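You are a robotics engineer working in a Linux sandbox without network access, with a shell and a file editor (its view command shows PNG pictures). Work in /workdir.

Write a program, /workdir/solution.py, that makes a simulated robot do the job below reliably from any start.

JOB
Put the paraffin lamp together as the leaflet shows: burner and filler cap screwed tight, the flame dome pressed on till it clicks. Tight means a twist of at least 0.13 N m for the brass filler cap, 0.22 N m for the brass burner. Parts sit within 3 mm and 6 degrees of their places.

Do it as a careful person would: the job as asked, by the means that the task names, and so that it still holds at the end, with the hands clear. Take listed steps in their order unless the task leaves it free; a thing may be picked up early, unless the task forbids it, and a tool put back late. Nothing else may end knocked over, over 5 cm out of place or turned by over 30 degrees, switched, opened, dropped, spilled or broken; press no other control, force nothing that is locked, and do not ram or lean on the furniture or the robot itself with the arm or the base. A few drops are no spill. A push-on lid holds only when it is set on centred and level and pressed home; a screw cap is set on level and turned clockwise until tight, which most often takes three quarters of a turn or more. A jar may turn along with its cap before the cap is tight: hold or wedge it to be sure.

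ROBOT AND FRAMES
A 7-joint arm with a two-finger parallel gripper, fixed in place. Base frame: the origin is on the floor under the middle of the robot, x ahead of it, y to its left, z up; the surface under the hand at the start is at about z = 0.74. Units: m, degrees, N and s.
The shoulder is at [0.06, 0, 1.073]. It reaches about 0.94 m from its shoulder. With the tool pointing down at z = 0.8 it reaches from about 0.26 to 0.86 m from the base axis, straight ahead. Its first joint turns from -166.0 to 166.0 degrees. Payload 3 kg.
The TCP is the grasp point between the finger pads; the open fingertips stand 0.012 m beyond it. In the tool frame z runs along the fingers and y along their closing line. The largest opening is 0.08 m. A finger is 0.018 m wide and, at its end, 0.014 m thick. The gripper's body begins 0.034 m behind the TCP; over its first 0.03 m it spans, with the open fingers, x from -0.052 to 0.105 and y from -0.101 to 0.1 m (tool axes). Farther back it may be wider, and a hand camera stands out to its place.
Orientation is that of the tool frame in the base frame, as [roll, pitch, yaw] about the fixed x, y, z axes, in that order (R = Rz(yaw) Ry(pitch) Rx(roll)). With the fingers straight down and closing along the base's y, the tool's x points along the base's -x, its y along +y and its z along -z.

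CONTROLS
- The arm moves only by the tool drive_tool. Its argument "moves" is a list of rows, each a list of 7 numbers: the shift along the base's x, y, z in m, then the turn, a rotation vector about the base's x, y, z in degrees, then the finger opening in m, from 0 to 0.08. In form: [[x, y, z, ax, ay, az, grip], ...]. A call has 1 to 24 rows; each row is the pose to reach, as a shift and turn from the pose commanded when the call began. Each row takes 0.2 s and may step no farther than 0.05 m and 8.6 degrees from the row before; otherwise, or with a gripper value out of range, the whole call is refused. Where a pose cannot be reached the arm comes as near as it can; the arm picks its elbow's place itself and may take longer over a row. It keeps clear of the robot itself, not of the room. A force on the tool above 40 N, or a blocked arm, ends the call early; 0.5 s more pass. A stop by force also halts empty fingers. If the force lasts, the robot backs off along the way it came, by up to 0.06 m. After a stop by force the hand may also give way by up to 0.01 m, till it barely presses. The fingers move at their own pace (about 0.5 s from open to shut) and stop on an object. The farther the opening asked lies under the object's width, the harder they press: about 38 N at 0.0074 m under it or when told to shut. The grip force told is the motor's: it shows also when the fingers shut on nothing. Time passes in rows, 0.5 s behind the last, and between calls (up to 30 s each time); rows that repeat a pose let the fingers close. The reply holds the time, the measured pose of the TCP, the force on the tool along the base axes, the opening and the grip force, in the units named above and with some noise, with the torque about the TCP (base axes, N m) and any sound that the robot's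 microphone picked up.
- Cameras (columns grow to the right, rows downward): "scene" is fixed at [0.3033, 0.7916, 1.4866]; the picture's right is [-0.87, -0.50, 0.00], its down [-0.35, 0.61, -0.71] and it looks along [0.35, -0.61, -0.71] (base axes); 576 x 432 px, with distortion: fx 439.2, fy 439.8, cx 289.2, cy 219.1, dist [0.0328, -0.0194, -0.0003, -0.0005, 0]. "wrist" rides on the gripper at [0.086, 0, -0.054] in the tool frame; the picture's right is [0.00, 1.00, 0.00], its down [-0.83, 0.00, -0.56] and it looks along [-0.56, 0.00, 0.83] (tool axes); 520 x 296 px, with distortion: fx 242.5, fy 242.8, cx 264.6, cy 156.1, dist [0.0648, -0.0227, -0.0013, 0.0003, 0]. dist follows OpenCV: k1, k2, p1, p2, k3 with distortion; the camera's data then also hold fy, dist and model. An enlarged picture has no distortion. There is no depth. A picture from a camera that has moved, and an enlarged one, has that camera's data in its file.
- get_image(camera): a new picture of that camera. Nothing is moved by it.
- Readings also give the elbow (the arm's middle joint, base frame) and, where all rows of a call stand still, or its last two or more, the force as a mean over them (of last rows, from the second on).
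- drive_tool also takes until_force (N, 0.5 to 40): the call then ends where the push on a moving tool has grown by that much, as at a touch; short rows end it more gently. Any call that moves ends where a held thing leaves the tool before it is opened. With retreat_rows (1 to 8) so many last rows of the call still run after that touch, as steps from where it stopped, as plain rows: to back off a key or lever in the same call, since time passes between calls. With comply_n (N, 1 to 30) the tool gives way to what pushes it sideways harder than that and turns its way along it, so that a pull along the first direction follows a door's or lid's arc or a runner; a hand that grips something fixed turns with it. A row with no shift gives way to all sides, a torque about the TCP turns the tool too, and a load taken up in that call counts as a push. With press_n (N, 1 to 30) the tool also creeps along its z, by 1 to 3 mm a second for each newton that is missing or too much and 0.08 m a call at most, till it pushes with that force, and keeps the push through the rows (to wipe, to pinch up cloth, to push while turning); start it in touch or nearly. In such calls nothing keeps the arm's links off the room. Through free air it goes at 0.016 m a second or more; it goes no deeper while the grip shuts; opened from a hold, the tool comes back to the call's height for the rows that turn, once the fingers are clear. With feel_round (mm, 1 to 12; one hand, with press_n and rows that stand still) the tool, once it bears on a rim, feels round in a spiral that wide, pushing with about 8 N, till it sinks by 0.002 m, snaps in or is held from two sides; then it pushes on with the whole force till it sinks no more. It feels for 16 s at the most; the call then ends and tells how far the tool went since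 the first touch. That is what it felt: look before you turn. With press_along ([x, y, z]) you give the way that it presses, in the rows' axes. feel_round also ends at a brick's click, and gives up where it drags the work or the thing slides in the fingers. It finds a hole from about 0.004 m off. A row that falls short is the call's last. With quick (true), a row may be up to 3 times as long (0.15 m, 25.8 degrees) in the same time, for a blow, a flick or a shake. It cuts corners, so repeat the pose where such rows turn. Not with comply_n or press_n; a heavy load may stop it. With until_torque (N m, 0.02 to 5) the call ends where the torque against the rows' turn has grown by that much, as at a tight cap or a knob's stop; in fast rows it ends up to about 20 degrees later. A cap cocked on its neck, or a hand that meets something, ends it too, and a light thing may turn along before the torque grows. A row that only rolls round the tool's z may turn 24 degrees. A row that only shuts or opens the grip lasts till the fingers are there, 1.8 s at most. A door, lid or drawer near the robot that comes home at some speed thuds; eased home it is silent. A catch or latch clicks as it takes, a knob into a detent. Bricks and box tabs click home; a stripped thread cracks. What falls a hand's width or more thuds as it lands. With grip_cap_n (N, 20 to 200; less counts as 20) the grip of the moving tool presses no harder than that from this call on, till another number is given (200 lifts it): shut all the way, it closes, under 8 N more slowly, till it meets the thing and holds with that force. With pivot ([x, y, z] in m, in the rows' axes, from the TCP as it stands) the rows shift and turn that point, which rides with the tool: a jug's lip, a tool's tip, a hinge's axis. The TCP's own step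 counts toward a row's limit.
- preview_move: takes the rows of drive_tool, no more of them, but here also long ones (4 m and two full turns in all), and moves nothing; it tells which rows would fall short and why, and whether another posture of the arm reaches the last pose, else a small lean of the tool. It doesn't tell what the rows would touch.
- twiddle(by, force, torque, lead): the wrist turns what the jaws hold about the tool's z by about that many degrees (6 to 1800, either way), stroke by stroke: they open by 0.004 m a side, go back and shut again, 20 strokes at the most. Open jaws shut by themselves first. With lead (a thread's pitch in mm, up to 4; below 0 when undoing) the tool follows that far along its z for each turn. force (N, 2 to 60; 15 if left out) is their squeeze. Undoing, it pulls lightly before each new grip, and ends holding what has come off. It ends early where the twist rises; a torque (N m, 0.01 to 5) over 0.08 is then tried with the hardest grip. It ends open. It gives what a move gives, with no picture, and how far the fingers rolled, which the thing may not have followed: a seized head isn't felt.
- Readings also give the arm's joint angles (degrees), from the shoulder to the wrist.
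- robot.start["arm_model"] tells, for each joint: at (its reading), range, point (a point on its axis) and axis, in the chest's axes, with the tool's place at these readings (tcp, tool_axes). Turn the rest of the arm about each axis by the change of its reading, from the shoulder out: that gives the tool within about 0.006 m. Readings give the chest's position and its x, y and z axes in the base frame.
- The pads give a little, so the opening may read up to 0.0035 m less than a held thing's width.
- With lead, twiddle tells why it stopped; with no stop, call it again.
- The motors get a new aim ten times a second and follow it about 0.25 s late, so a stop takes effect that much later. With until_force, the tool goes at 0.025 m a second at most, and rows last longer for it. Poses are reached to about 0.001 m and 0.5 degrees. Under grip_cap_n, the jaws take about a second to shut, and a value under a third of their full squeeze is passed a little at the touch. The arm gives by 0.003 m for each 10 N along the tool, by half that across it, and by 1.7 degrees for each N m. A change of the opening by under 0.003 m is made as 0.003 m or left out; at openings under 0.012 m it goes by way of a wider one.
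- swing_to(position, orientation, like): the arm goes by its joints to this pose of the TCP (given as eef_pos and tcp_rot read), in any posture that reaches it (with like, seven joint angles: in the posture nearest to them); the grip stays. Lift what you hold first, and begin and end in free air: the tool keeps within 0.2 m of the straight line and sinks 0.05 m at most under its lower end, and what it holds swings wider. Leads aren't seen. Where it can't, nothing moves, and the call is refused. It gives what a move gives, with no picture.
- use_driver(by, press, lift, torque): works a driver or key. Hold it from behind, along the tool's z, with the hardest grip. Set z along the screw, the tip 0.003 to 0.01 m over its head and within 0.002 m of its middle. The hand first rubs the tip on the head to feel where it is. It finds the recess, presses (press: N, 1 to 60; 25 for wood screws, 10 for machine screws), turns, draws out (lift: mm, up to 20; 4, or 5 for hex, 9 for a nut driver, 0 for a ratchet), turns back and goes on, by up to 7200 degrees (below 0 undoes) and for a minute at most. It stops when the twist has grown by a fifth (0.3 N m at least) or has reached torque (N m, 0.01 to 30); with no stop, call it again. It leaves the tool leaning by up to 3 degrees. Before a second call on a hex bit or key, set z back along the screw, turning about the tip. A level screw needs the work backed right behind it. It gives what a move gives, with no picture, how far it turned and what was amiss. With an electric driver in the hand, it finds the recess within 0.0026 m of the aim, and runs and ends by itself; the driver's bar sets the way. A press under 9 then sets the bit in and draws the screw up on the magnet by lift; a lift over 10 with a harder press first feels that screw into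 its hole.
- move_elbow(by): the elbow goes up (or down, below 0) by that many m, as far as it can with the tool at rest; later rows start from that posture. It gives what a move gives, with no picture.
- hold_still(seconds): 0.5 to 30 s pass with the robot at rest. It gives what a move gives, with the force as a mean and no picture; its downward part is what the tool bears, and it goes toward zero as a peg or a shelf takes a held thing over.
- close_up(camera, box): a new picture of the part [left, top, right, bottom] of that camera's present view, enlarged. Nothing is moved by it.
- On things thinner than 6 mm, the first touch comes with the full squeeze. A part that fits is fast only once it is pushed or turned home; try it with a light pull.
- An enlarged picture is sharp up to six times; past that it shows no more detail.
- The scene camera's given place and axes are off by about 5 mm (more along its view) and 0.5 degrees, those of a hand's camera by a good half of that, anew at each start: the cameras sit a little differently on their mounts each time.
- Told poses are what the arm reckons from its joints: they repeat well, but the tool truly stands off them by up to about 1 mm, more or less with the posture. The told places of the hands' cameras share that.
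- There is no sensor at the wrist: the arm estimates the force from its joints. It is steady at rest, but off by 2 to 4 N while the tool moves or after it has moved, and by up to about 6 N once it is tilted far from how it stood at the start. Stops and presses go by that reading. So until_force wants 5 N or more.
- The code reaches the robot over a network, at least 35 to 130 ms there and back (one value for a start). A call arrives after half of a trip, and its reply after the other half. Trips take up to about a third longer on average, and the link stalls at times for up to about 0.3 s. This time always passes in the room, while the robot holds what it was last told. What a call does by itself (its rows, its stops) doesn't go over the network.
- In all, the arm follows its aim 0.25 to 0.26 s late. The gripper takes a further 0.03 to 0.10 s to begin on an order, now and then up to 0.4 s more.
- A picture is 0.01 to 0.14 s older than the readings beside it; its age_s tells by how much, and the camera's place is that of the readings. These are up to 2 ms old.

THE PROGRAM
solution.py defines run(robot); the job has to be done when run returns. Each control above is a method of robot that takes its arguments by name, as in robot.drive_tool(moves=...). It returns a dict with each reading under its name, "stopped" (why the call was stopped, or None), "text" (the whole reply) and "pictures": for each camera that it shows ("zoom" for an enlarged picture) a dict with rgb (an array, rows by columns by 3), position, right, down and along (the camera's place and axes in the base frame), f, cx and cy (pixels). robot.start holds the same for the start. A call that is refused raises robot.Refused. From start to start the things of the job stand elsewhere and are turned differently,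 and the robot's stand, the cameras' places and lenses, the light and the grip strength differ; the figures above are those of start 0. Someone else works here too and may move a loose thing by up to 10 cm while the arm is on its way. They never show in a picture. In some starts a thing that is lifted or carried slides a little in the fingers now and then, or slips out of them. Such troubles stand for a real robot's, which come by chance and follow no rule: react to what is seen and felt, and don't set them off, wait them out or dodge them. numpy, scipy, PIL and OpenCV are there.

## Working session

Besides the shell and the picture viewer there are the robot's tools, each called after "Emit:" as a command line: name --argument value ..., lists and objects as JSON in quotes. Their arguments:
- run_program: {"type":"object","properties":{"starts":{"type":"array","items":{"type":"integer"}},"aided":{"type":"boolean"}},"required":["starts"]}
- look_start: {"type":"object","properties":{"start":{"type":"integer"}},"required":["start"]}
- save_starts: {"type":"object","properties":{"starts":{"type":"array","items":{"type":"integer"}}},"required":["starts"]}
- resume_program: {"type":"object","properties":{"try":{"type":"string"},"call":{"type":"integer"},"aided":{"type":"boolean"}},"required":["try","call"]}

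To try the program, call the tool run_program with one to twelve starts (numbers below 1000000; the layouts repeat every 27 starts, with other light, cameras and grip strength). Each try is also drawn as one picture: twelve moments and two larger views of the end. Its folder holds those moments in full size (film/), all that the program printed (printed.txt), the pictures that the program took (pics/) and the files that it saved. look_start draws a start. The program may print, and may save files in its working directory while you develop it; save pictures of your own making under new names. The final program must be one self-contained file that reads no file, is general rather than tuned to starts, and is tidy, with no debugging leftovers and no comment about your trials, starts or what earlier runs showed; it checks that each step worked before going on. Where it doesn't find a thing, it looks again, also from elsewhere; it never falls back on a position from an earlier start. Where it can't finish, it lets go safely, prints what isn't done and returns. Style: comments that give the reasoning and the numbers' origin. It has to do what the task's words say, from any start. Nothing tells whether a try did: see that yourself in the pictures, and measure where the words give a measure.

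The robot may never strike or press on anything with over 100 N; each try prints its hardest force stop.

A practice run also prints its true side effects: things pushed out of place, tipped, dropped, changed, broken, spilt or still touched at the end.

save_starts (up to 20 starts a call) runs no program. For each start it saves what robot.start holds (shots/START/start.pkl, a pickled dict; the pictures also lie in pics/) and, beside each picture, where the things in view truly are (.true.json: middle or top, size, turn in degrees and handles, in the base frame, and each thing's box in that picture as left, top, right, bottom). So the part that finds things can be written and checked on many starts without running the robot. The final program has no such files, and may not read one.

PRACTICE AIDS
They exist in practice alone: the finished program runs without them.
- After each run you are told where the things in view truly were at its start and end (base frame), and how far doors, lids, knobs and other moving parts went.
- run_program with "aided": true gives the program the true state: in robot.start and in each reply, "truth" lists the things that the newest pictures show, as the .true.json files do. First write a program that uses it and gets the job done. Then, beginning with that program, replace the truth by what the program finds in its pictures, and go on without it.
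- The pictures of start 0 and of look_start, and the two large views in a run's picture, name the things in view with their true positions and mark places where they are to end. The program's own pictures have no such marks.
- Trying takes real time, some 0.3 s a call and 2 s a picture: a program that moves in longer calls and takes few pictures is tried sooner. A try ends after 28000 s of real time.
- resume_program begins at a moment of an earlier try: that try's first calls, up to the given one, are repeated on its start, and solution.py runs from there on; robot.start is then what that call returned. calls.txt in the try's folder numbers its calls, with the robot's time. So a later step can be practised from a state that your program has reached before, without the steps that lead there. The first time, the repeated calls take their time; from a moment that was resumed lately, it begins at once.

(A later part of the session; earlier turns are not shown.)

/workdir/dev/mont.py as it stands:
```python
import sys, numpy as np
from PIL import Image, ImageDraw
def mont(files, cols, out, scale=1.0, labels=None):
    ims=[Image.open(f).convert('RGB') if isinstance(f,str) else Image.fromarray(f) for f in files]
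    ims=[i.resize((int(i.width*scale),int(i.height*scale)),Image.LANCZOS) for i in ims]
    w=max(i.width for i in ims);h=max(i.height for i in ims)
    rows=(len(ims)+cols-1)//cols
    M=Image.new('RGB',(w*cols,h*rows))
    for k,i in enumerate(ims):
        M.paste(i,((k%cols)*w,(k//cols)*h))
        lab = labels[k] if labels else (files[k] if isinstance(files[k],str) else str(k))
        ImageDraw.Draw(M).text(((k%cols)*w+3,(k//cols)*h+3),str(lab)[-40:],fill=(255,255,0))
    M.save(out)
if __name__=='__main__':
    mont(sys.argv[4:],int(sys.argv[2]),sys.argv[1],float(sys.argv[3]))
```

View /workdir/dev/m1.png

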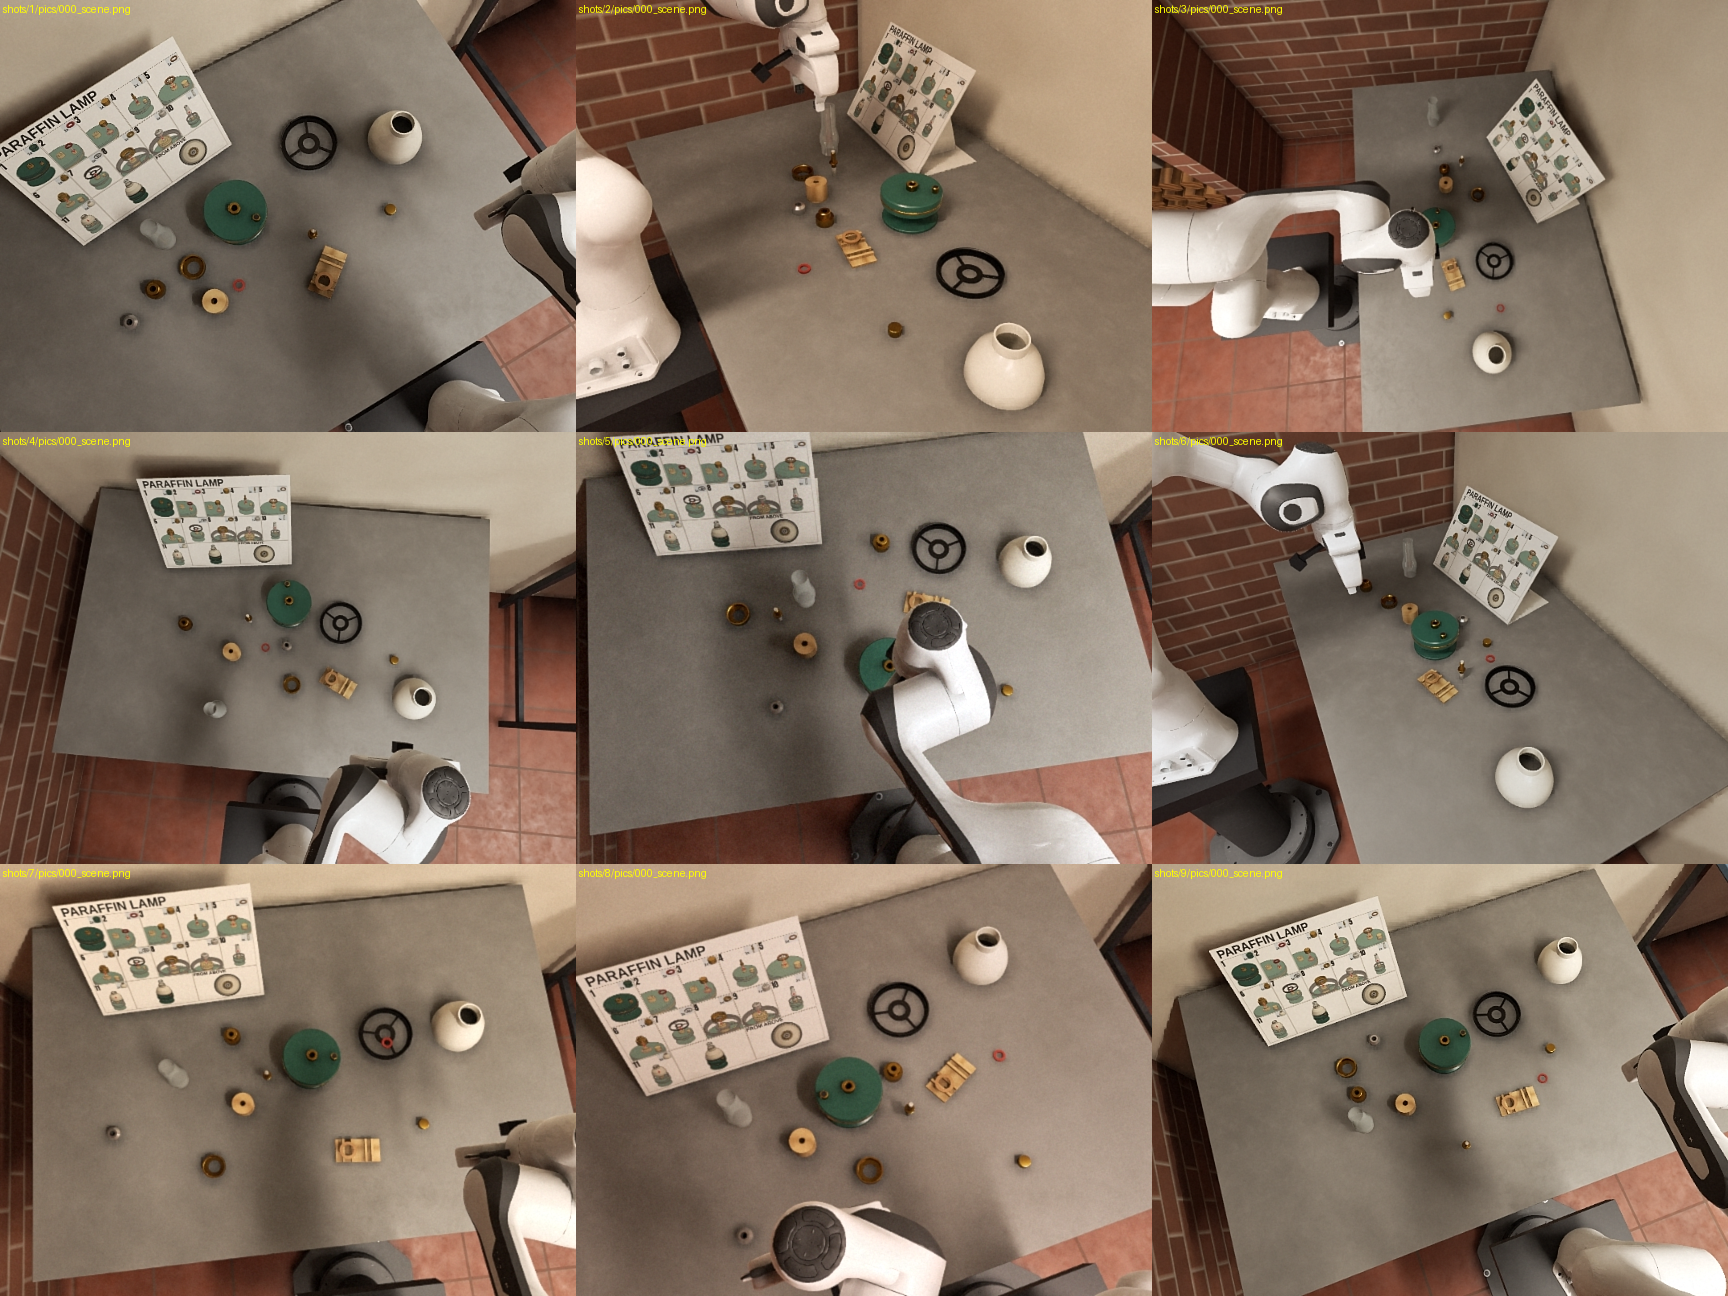

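```bash
cd /workdir; python3 dev/mont.py dev/m1.png 4 0.85 shots/{10,11,12,13,14,15,16,17,18,19}/pics/000_scene.png
python3 - <<'EOF'
import json,pickle
for s in range(20):
    T={}
    for c in ('scene','wrist'):
        for t in json.load(open(f'shots/{s}/pics/000_{c}.true.json'))['things']: T[t['name']]=t
    for k,t in T.items():
        if t['tilt']!=0 or (abs(t['foot_top_z'][0]-0.74)>0.0005 and k!='cork washer'): print(s,t)
    if s<3: print({k:t['size'] for k,t in T.items()})
import collections
S=collections.defaultdict(set)
for s in range(20):
    for t in json.load(open(f'shots/{s}/pics/000_scene.true.json'))['things']: S[t['name']].add(tuple(t['size']))
print(S)
EOF
cat > solution.py <<'EOF'
import numpy as np, pickle
from PIL import Image
def run(robot):
    s = robot.start
    for i,box in enumerate([[130,20,230,95],[200,30,300,105],[140,70,240,145],[205,70,305,145]]):
        r = robot.close_up(camera='scene', box=box)
EOF
```

```text
{'paraffin lamp tank': [0.141, 0.141, 0.094], 'small red washer': [0.027, 0.027, 0.004], 'wick tube': [0.022, 0.022, 0.075], 'cork washer': [0.042, 0.042, 0.004], 'shade ring': [0.138, 0.138, 0.014], 'chimney holder': [0.056, 0.056, 0.016], 'glass chimney': [0.054, 0.053, 0.14], 'lamp shade': [0.13, 0.13, 0.098], 'brass filler cap': [0.025, 0.025, 0.016], 'brass burner': [0.042, 0.042, 0.034], 'steel flame dome': [0.032, 0.032, 0.022], 'wick block': [0.052, 0.052, 0.046], 'washer board': [0.11, 0.056, 0.014]}
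{'paraffin lamp tank': [0.141, 0.141, 0.094], 'small red washer': [0.027, 0.027, 0.004], 'wick tube': [0.022, 0.022, 0.075], 'cork washer': [0.042, 0.042, 0.004], 'shade ring': [0.138, 0.138, 0.014], 'chimney holder': [0.056, 0.056, 0.016], 'glass chimney': [0.054, 0.053, 0.14], 'lamp shade': [0.13, 0.13, 0.098], 'brass filler cap': [0.025, 0.025, 0.016], 'brass burner': [0.042, 0.042, 0.034], 'steel flame dome': [0.032, 0.032, 0.022], 'washer board': [0.11, 0.056, 0.014]}
{'paraffin lamp tank': [0.141, 0.141, 0.094], 'small red washer': [0.027, 0.027, 0.004], 'wick tube': [0.022, 0.022, 0.075], 'cork washer': [0.042, 0.042, 0.004], 'shade ring': [0.138, 0.138, 0.014], 'chimney holder': [0.056, 0.056, 0.016], 'glass chimney': [0.054, 0.053, 0.14], 'lamp shade': [0.13, 0.13, 0.098], 'brass filler cap': [0.025, 0.025, 0.016], 'brass burner': [0.042, 0.042, 0.034], 'steel flame dome': [0.032, 0.032, 0.022], 'wick block': [0.052, 0.052, 0.046], 'washer board': [0.11, 0.056, 0.014]}
7 {'name': 'small red washer', 'centre': [0.755, -0.083, 0.746], 'size': [0.027, 0.027, 0.004], 'yaw': -150.0, 'tilt': 0, 'foot_top_z': [0.744, 0.748], 'box': [305, 210, 318, 220]}
12 {'name': 'small red washer', 'centre': [0.718, 0.066, 0.753], 'size': [0.027, 0.027, 0.004], 'yaw': -14.0, 'tilt': 65, 'foot_top_z': [0.737, 0.768], 'box': [142, 215, 155, 226]}
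defaultdict(<class 'set'>, {'paraffin lamp tank': {(0.141, 0.141, 0.094)}, 'small red washer': {(0.027, 0.027, 0.004)}, 'wick tube': {(0.022, 0.022, 0.075)}, 'cork washer': {(0.042, 0.042, 0.004)}, 'shade ring': {(0.138, 0.138, 0.014)}, 'chimney holder': {(0.056, 0.056, 0.016)}, 'glass chimney': {(0.054, 0.053, 0.14)}, 'lamp shade': {(0.13, 0.13, 0.098)}, 'brass filler cap': {(0.025, 0.025, 0.016)}, 'brass burner': {(0.042, 0.042, 0.034)}, 'steel flame dome': {(0.032, 0.032, 0.022)}, 'wick block': {(0.052, 0.052, 0.046)}, 'washer board': {(0.11, 0.056, 0.014)}})
```

View /workdir/dev/m1.png

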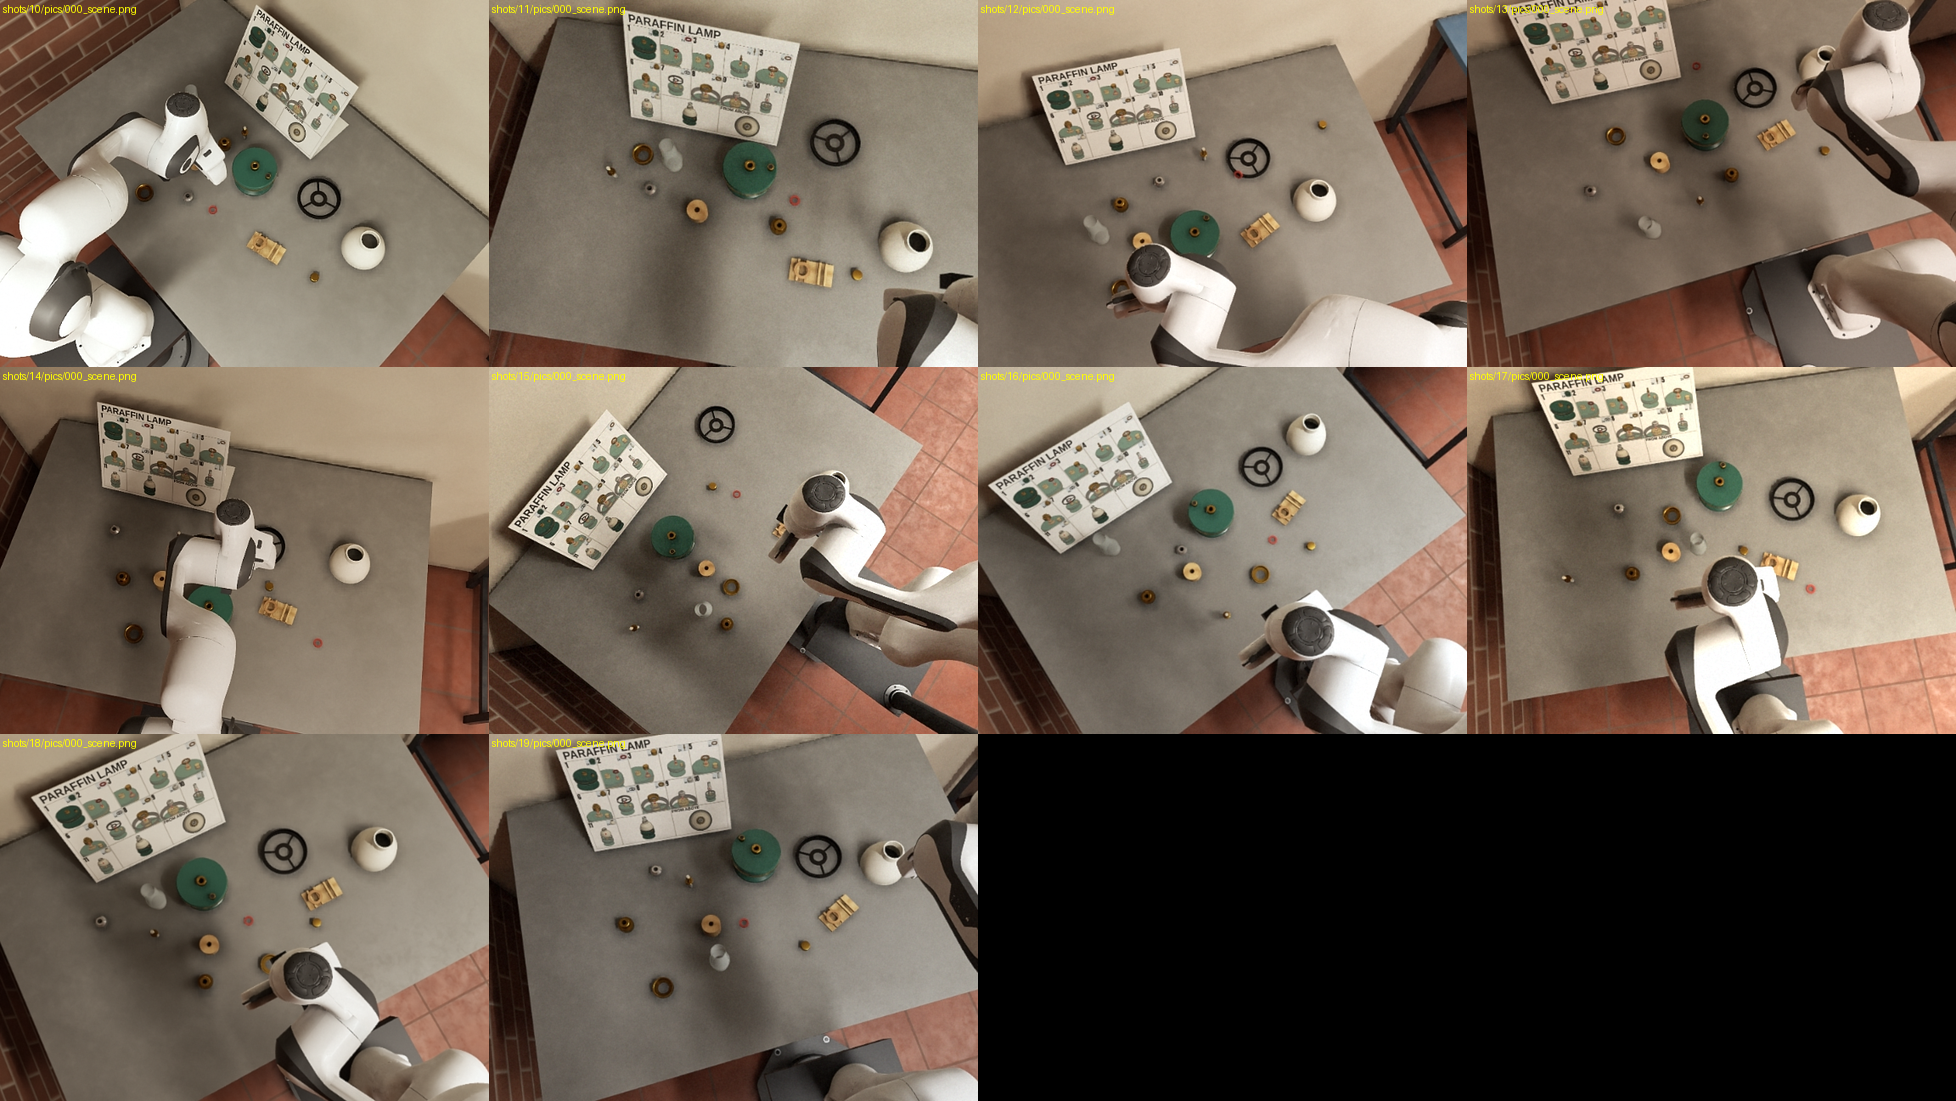

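```bash
cd /workdir; cat > solution.py <<'EOF'
import numpy as np, time
from scipy.spatial.transform import Rotation as Ro
def run(robot):
    s = robot.start
    rows=[[0.33*k/12,0.15*k/12,0,0,-15*k/12,0,0.08] for k in range(1,13)]
    t=time.time()
    r=robot.drive_tool(moves=rows); print(r['text'], time.time()-t, r.keys(), r['pictures'].keys())
    t=time.time()
    r=robot.get_image(camera='wrist'); print(r['text'], time.time()-t)
    for box in ([100,20,260,110],[180,20,340,110],[260,20,420,110],[100,80,260,170],[180,80,340,170],[260,80,420,170],[100,140,420,296]):
        t=time.time()
        r = robot.close_up(camera='wrist', box=box); print(r['text'], time.time()-t, r.keys())
    r=robot.preview_move(moves=[[0.3,0,-0.3,0,0,0,0.08]]); print(r)
EOF
```

```text
(no output)
```

Emit:
run_program --starts '[0]' --aided true

```text
start 0: the program ran to its end; ended at 3 s after 10 calls; force stops 0; side effects: none; picture: runs/003_start0/film.png
truly, at the start (base frame, m): paraffin lamp tank middle [0.576, 0.15, 0.787], turned -31.0 degrees; small red washer middle [0.79, -0.194, 0.742], turned 175.0 degrees; wick tube middle [0.744, 0.155, 0.777], turned 153.0 degrees; cork washer middle [0.546, -0.006, 0.756], turned -119.0 degrees; shade ring middle [0.819, -0.036, 0.747], turned -170.0 degrees; chimney holder middle [0.506, 0.504, 0.748], turned 43.0 degrees; glass chimney middle [0.768, 0.318, 0.81], turned 162.0 degrees; lamp shade middle [0.572, -0.291, 0.789], turned -150.0 degrees; brass filler cap middle [0.666, -0.118, 0.748], turned -85.0 degrees; brass burner middle [0.676, 0.44, 0.757], turned -138.0 degrees; steel flame dome middle [0.8, 0.166, 0.751], turned 50.0 degrees; wick block middle [0.58, 0.3, 0.763], turned -90.0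 degrees; washer board middle [0.533, -0.028, 0.747], turned -119.0 degrees
truly, at the end (base frame, m): paraffin lamp tank middle [0.576, 0.15, 0.787], turned -31.0 degrees; small red washer middle [0.79, -0.194, 0.742], turned 175.0 degrees; wick tube middle [0.744, 0.155, 0.777], turned 153.0 degrees; cork washer middle [0.546, -0.006, 0.756], turned -119.0 degrees; shade ring middle [0.819, -0.036, 0.747], turned -170.0 degrees; chimney holder middle [0.506, 0.504, 0.748], turned 43.0 degrees; glass chimney middle [0.768, 0.318, 0.81], turned 162.0 degrees; lamp shade middle [0.572, -0.291, 0.789], turned -150.0 degrees; brass filler cap middle [0.666, -0.118, 0.748], turned -85.0 degrees; brass burner middle [0.676, 0.44, 0.757], turned -138.0 degrees; steel flame dome middle [0.8, 0.166, 0.751], turned 50.0 degrees; wick block middle [0.58, 0.3, 0.763], turned -90.0 degrees; paraffin lamp leaflet middle [0.972, 0.327, 0.873], turned -89.0 degrees
495513916 dict_keys(['stopped', 'text', '3.30 times; it has an f, cx and cy of its own', 'truth', 'pictures'])
1.66 times; it has an f, cx and cy of its own 0.2995002269744873 dict_keys(['stopped', 'text', '1.66 times; it has an f, cx and cy of its own', 'truth', 'pictures'])
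{'stopped': None, 'text': 'would fall short: row 1 (row 1: the arm is stretched; short by 0.183 m and 0.0 degrees; no clear posture reaches the last pose from here)', 'would fall short': 'row 1 (row 1: the arm is stretched; short by 0.183 m and 0.0 degrees; no clear posture reaches the last pose from here)', 'truth': [{'name': 'paraffin lamp tank', 'centre': [0.576, 0.15, 0.787], 'size': [0.141, 0.141, 0.094], 'yaw': -31.0, 'tilt': 0, 'foot_top_z': [0.74, 0.834]}, {'name': 'small red washer', 'centre': [0.79, -0.194, 0.742], 'size': [0.027, 0.027, 0.004], 'yaw': 175.0, 'tilt': 0, 'foot_top_z': [0.74, 0.744]}, {'name': 'wick tube', 'centre': [0.744, 0.155, 0.777], 'size': [0.022, 0.022, 0.075], 'yaw': 153.0, 'tilt': 0, 'foot_top_z': [0.74, 0.815]}, {'name': 'cork washer', 'centre': [0.546, -0.006, 0.756], 'size': [0.042, 0.042, 0.004], 'yaw': -119.0, 'tilt': 0, 'foot_top_z': [0.754, 0.758]}, {'name': 'shade ring', 'centre': [0.819, -0.036, 0.747], 'size': [0.138, 0.138, 0.014], 'yaw': -170.0, 'tilt': 0, 'foot_top_z': [0.74, 0.754]}, {'name': 'chimney holder', 'centre': [0.506, 0.504, 0.748], 'size': [0.056, 0.056, 0.016], 'yaw': 43.0, 'tilt': 0, 'foot_top_z': [0.74, 0.756]}, {'name': 'glass chimney', 'centre': [0.768, 0.318, 0.81], 'size': [0.054, 0.053, 0.14], 'yaw': 162.0, 'tilt': 0, 'foot_top_z': [0.74, 0.88]}, {'name': 'lamp shade', 'centre': [0.572, -0.291, 0.789], 'size': [0.13, 0.13, 0.098], 'yaw': -150.0, 'tilt': 0, 'foot_top_z': [0.74, 0.838]}, {'name': 'brass filler cap', 'centre': [0.666, -0.118, 0.748], 'size': [0.025, 0.025, 0.016], 'yaw': -85.0, 'tilt': 0, 'foot_top_z': [0.74, 0.756]}, {'name': 'brass burner', 'centre': [0.676, 0.44, 0.757], 'size': [0.042, 0.042, 0.034], 'yaw': -138.0, 'tilt': 0, 'foot_top_z': [0.74, 0.774]}, {'name': 'steel flame dome', 'centre':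 [0.8, 0.166, 0.751], 'size': [0.032, 0.032, 0.022], 'yaw': 50.0, 'tilt': 0, 'foot_top_z': [0.74, 0.762]}, {'name': 'wick block', 'centre': [0.58, 0.3, 0.763], 'size': [0.052, 0.052, 0.046], 'yaw': -90.0, 'tilt': 0, 'foot_top_z': [0.74, 0.786]}, {'name': 'paraffin lamp leaflet', 'centre': [0.972, 0.327, 0.873], 'size': [0.42, 0.193, 0.265], 'yaw': -89.0, 'tilt': 0, 'foot_top_z': [0.74, 1.005]}], 'pictures': {}}
```

```bash
cd /workdir; cut -c1-600 runs/003_start0/printed.txt; ls runs/003_start0/pics; cat runs/003_start0/calls.txt | cut -c1-200; python3 dev/mont.py dev/m1.png 3 1.2 runs/003_start0/pics/*_zoom.png runs/003_start0/pics/001_wrist.png
```

```text
time: 2.9
eef_pos: [0.6884, 0.3052, 1.0754]
tcp_rot: [179.9, 14.8, 179.8]
force: [0.0, 0.3, -0.6]
moment: [-0.07, 0.02, -0.25]
opening: 0.08
gripper_force: 0.1
joint angles: [23.9, 19.5, 3.8, 95.4, -10.0, 52.3, 32.8]
elbow: [0.2247, 0.0789, 1.3432]
joints allow a turn about the tool's z of: [90.0, -250.0]
chest position: [-0.0001, -0.0, 1.0732]
chest axes: [[1.0, 0.0, 0.0], [0.0, 1.0, 0.0], [0.0, 0.0, 1.0]] 1.7316811084747314 dict_keys(['stopped', 'text', 'time', 'eef_pos', 'tcp_rot', 'force', 'moment', 'opening', 'gripper_force', 'joint angles', 'elbow', "joints allow a turn about the tool's z of", 'chest position', 'chest axes', 'truth', 'pictures']) dict_keys([])
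taken 0.41184473037719727
3.33 times; it has an f, cx and cy of its own 0.3208305835723877 dict_keys(['stopped', 'text', '3.33 times; it has an f, cx and cy of its own', 'truth', 'pictures'])
3.28 times; it has an f, cx and cy of its own 0.2996695041656494 dict_keys(['stopped', 'text', '3.28 times; it has an f, cx and cy of its own', 'truth', 'pictures'])
3.33 times; it has an f, cx and cy of its own 0.29435229301452637 dict_keys(['stopped', 'text', '3.33 times; it has an f, cx and cy of its own', 'truth', 'pictures'])
3.30 times; it has an f, cx and cy of its own 0.2868959903717041 dict_keys(['stopped', 'text', '3.30 times; it has an f, cx and cy of its own', 'truth', 'pictures'])
3.27 times; it has an f, cx and cy of its own 0.29648518562316895 dict_keys(['stopped', 'text', '3.27 times; it has an f, cx and cy of its own', 'truth', 'pictures'])
3.30 times; it has an f, cx and cy of its own 0.3075716495513916 dict_keys(['stopped', 'text', '3.30 times; it has an f, cx and cy of its own', 'truth', 'pictures'])
1.66 times; it has an f, cx and cy of its own 0.2995002269744873 dict_keys(['stopped', 'text', '1.66 times; it has an f, cx and cy of its own', 'truth', 'pictures'])
{'stopped': None, 'text': 'would fall short: row 1 (row 1: the arm is stretched; short by 0.183 m and 0.0 degrees; no clear posture reaches the last pose from here)', 'would fall short': 'row 1 (row 1: the arm is stretched; short by 0.183 m and 0.0 degrees; no clear posture reaches the last pose from here)', 'truth': [{'name': 'paraffin lamp tank', 'centre': [0.576, 0.15, 0.787], 'size': [0.141, 0.141, 0.094], 'yaw': -31.0, 'tilt': 0, 'foot_top_z': [0.74, 0.834]}, {'name': 'small red washer', 'centre': [0.79, -0.194, 0.742], 'size': [0.027, 0.027, 0.004], 'yaw': 175.0, 'tilt': 0, 'foot_top_z':
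000_scene.json
000_scene.png
000_wrist.json
000_wrist.png
002_wrist.json
002_wrist.png
003_zoom.json
003_zoom.png
004_zoom.json
004_zoom.png
005_zoom.json
005_zoom.png
006_zoom.json
006_zoom.png
007_zoom.json
007_zoom.png
008_zoom.json
008_zoom.png
009_zoom.json
009_zoom.png
1 2.9 s drive_tool
2 3.0 s get_image
3 3.0 s close_up
4 3.1 s close_up
5 3.1 s close_up
6 3.1 s close_up
7 3.2 s close_up
8 3.2 s close_up
9 3.3 s close_up
10 3.3 s preview_moveTraceback (most recent call last):
  File "/workdir/dev/mont.py", line 15, in <module>
    mont(sys.argv[4:],int(sys.argv[2]),sys.argv[1],float(sys.argv[3]))
    ~~~~^^^^^^^^^^^^^^^^^^^^^^^^^^^^^^^^^^^^^^^^^^^^^^^^^^^^^^^^^^^^^^
  File "/workdir/dev/mont.py", line 4, in mont
    ims=[Image.open(f).convert('RGB') if isinstance(f,str) else Image.fromarray(f) for f in files]
         ~~~~~~~~~~^^^
    fp = builtins.open(filename, "rb")
FileNotFoundError: [Errno 2] No such file or directory: 'runs/003_start0/pics/001_wrist.png'
```

View /workdir/dev/m1.png

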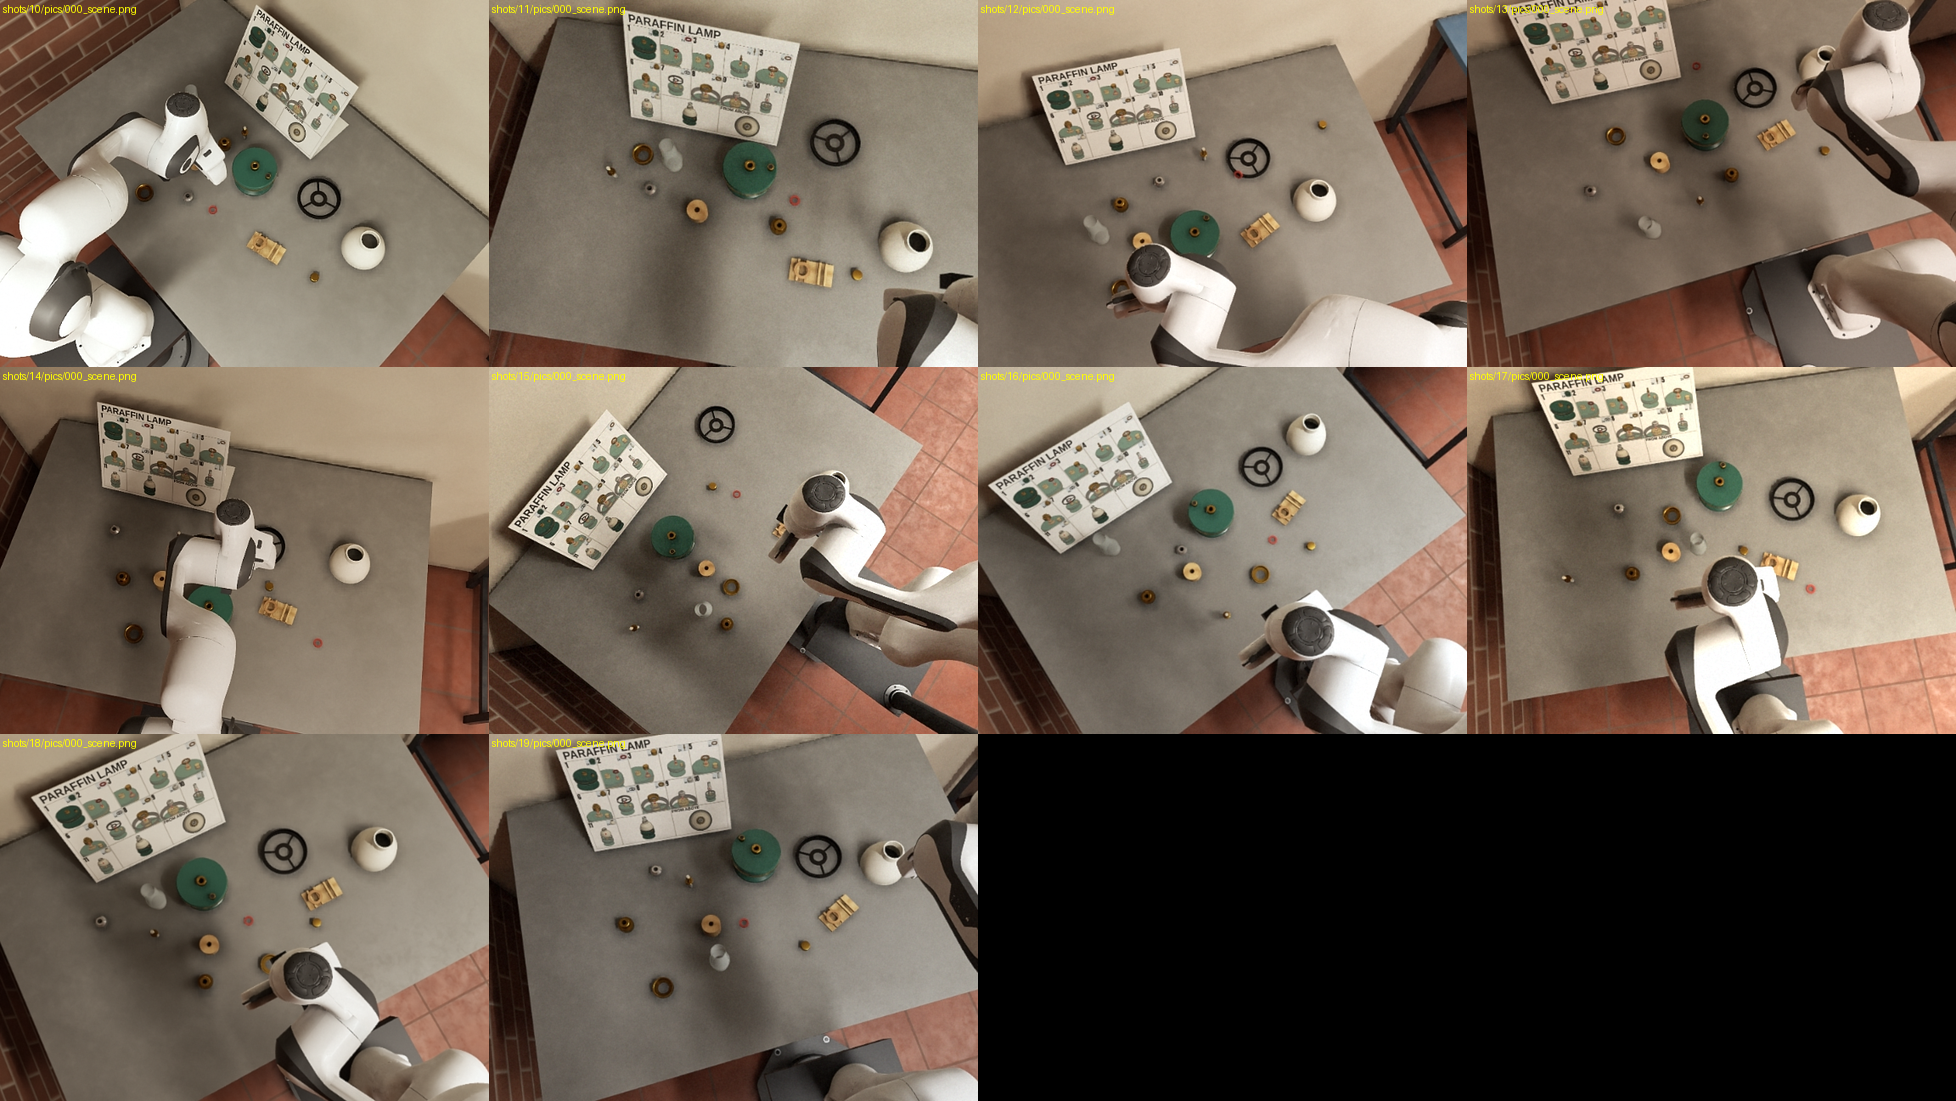

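```bash
cd /workdir; python3 dev/mont.py dev/m2.png 3 1.2 runs/003_start0/pics/*_zoom.png runs/003_start0/pics/002_wrist.png
```

```text
(no output)
```

View /workdir/dev/m2.png

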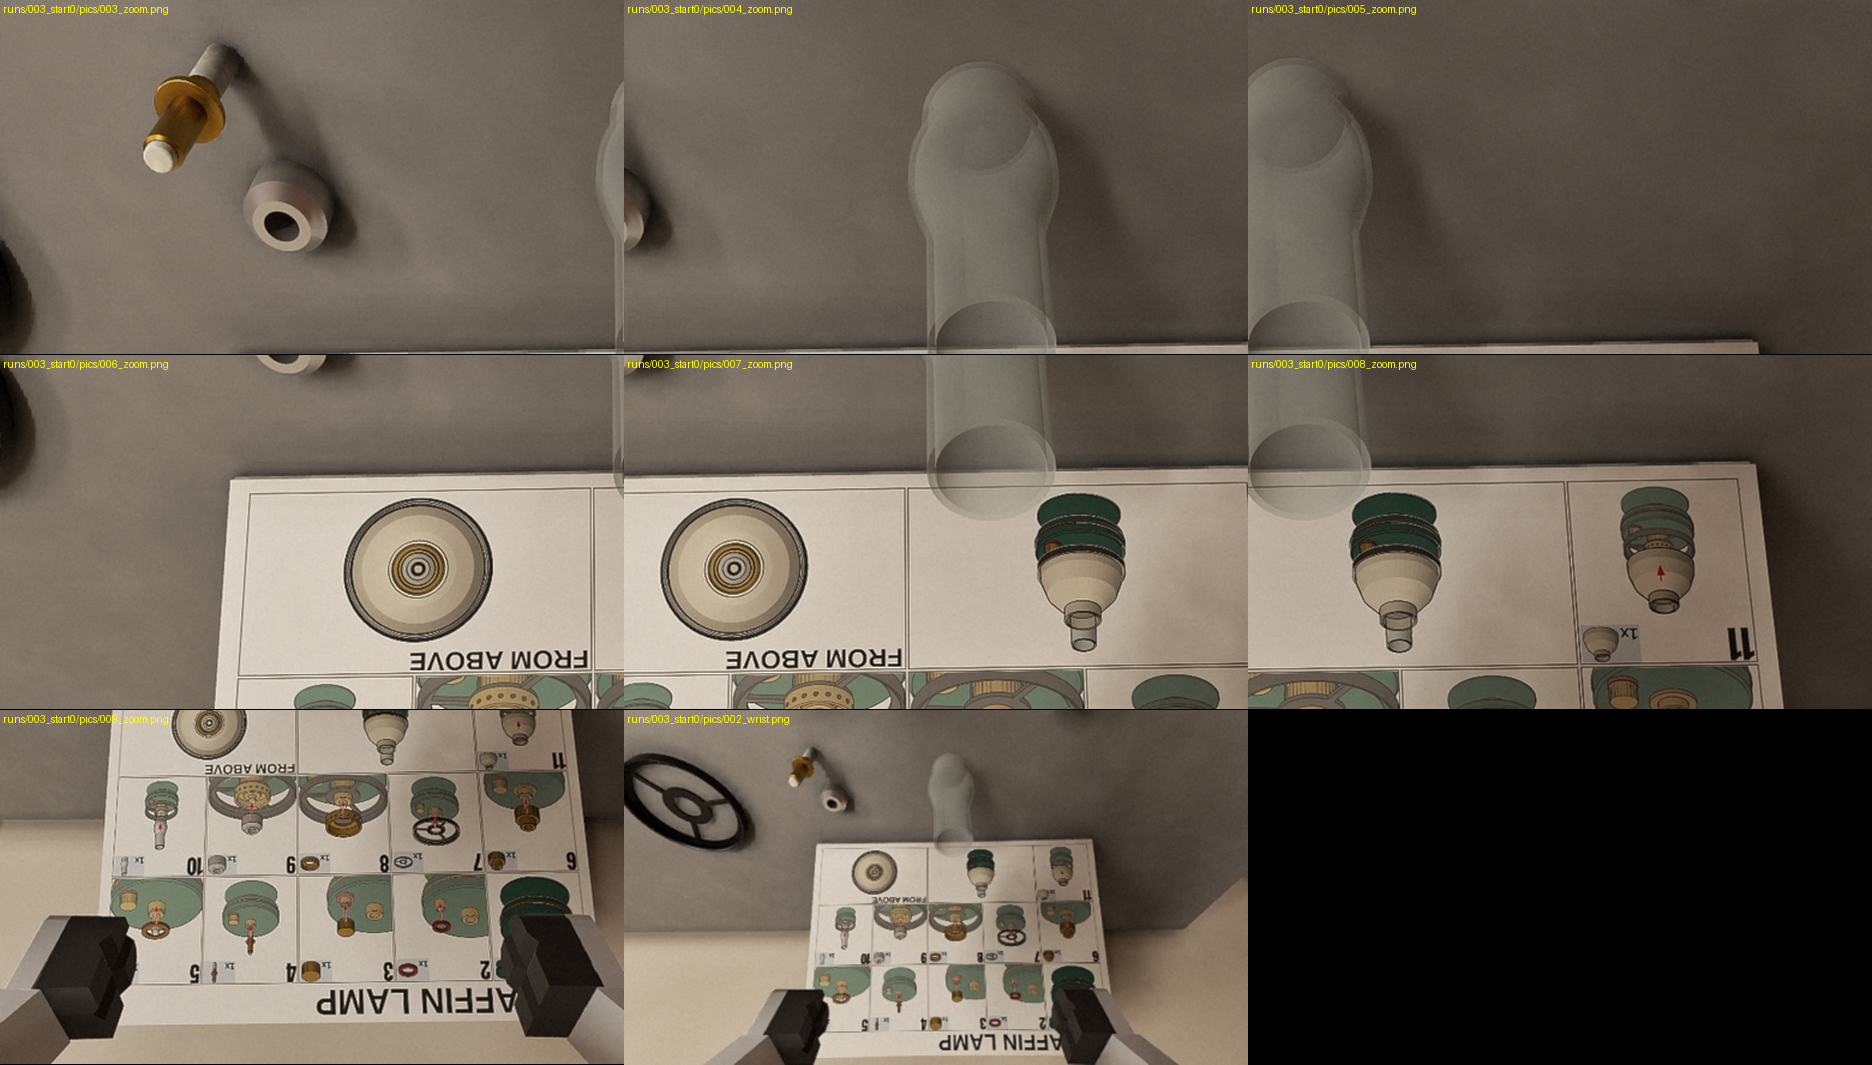

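```bash
cd /workdir; cat > solution.py <<'EOF'
import numpy as np, time
from scipy.spatial.transform import Rotation as Ro
def run(robot):
    s = robot.start
    rows=[[0.43*k/12,0.17*k/12,0.03*k/12,0,-22*k/12,0,0.08] for k in range(1,13)]
    r=robot.drive_tool(moves=rows); print(r['text'])
    r=robot.get_image(camera='wrist'); p=r['pictures']['wrist']
    # leaflet plane: bottom edge x=0.875,z=.74, top x=1.06,z=1.005
    for row,(x,z) in enumerate(((1.008,0.925),(0.958,0.855),(0.908,0.787))):
        for c in range(5):
            P=np.array([x,0.327+0.16-0.08*c,z])-p['position']
            u=p['cx']+p['f']*(P@p['right'])/(P@p['along']); v=p['cy']+p['f']*(P@p['down'])/(P@p['along'])
            robot.close_up(camera='wrist', box=[int(u-65),int(v-40),int(u+65),int(v+40)])
EOF
```

```text
(no output)
```

Emit:
run_program --starts '[0]'

```text
start 0: the program ran to its end; ended at 4 s after 17 calls; force stops 0; side effects: none; picture: runs/004_start0/film.png
truly, at the start (base frame, m): paraffin lamp tank middle [0.576, 0.15, 0.787], turned -31.0 degrees; small red washer middle [0.79, -0.194, 0.742], turned 175.0 degrees; wick tube middle [0.744, 0.155, 0.777], turned 153.0 degrees; cork washer middle [0.546, -0.006, 0.756], turned -119.0 degrees; shade ring middle [0.819, -0.036, 0.747], turned -170.0 degrees; chimney holder middle [0.506, 0.504, 0.748], turned 43.0 degrees; glass chimney middle [0.768, 0.318, 0.81], turned 162.0 degrees; lamp shade middle [0.572, -0.291, 0.789], turned -150.0 degrees; brass filler cap middle [0.666, -0.118, 0.748], turned -85.0 degrees; brass burner middle [0.676, 0.44, 0.757], turned -138.0 degrees; steel flame dome middle [0.8, 0.166, 0.751], turned 50.0 degrees; wick block middle [0.58, 0.3, 0.763],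 turned -90.0 degrees; washer board middle [0.533, -0.028, 0.747], turned -119.0 degrees
truly, at the end (base frame, m): paraffin lamp tank middle [0.576, 0.15, 0.787], turned -31.0 degrees; small red washer middle [0.79, -0.194, 0.742], turned 175.0 degrees; wick tube middle [0.744, 0.155, 0.777], turned 153.0 degrees; cork washer middle [0.546, -0.006, 0.756], turned -119.0 degrees; shade ring middle [0.819, -0.036, 0.747], turned -170.0 degrees; chimney holder middle [0.506, 0.504, 0.748], turned 43.0 degrees; glass chimney middle [0.768, 0.318, 0.81], turned 162.0 degrees; lamp shade middle [0.572, -0.291, 0.789], turned -150.0 degrees; brass filler cap middle [0.666, -0.118, 0.748], turned -85.0 degrees; brass burner middle [0.676, 0.44, 0.757], turned -138.0 degrees; steel flame dome middle [0.8, 0.166, 0.751], turned 50.0 degrees; paraffin lamp leaflet middle [0.972, 0.327, 0.873], turned -89.0 degrees; wick block middle [0.58, 0.3, 0.763], turned -90.0 degrees
time: 2.9
eef_pos: [0.7884, 0.3249, 1.1051]
tcp_rot: [-179.9, 22.0, 179.9]
force: [-0.3, -0.1, -1.2]
moment: [-0.03, -0.04, -0.23]
opening: 0.08
gripper_force: 0.1
joint angles: [24.3, 36.0, 2.3, 67.7, -13.0, 57.0, 31.2]
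elbow: [0.2887, 0.1069, 1.2802]
joints allow a turn about the tool's z of: [100.0, -250.0]
chest position: [-0.0003, -0.0, 1.0732]
chest axes: [[1.0, 0.0, 0.0001], [0.0, 1.0, 0.0], [-0.0001, 0.0, 1.0]]
```

```bash
cd /workdir; python3 - <<'EOF'
import glob,sys,numpy as np
sys.path.insert(0,'dev')
from mont import mont
from PIL import Image
fs=sorted(glob.glob('runs/004_start0/pics/*_zoom.png'))
ims=[np.array(Image.open(f).convert('RGB'))[::-1,::-1][:,90:430] for f in fs]
mont(ims,5,'dev/m2.png',1.15)
EOF
```

```text
(no output)
```

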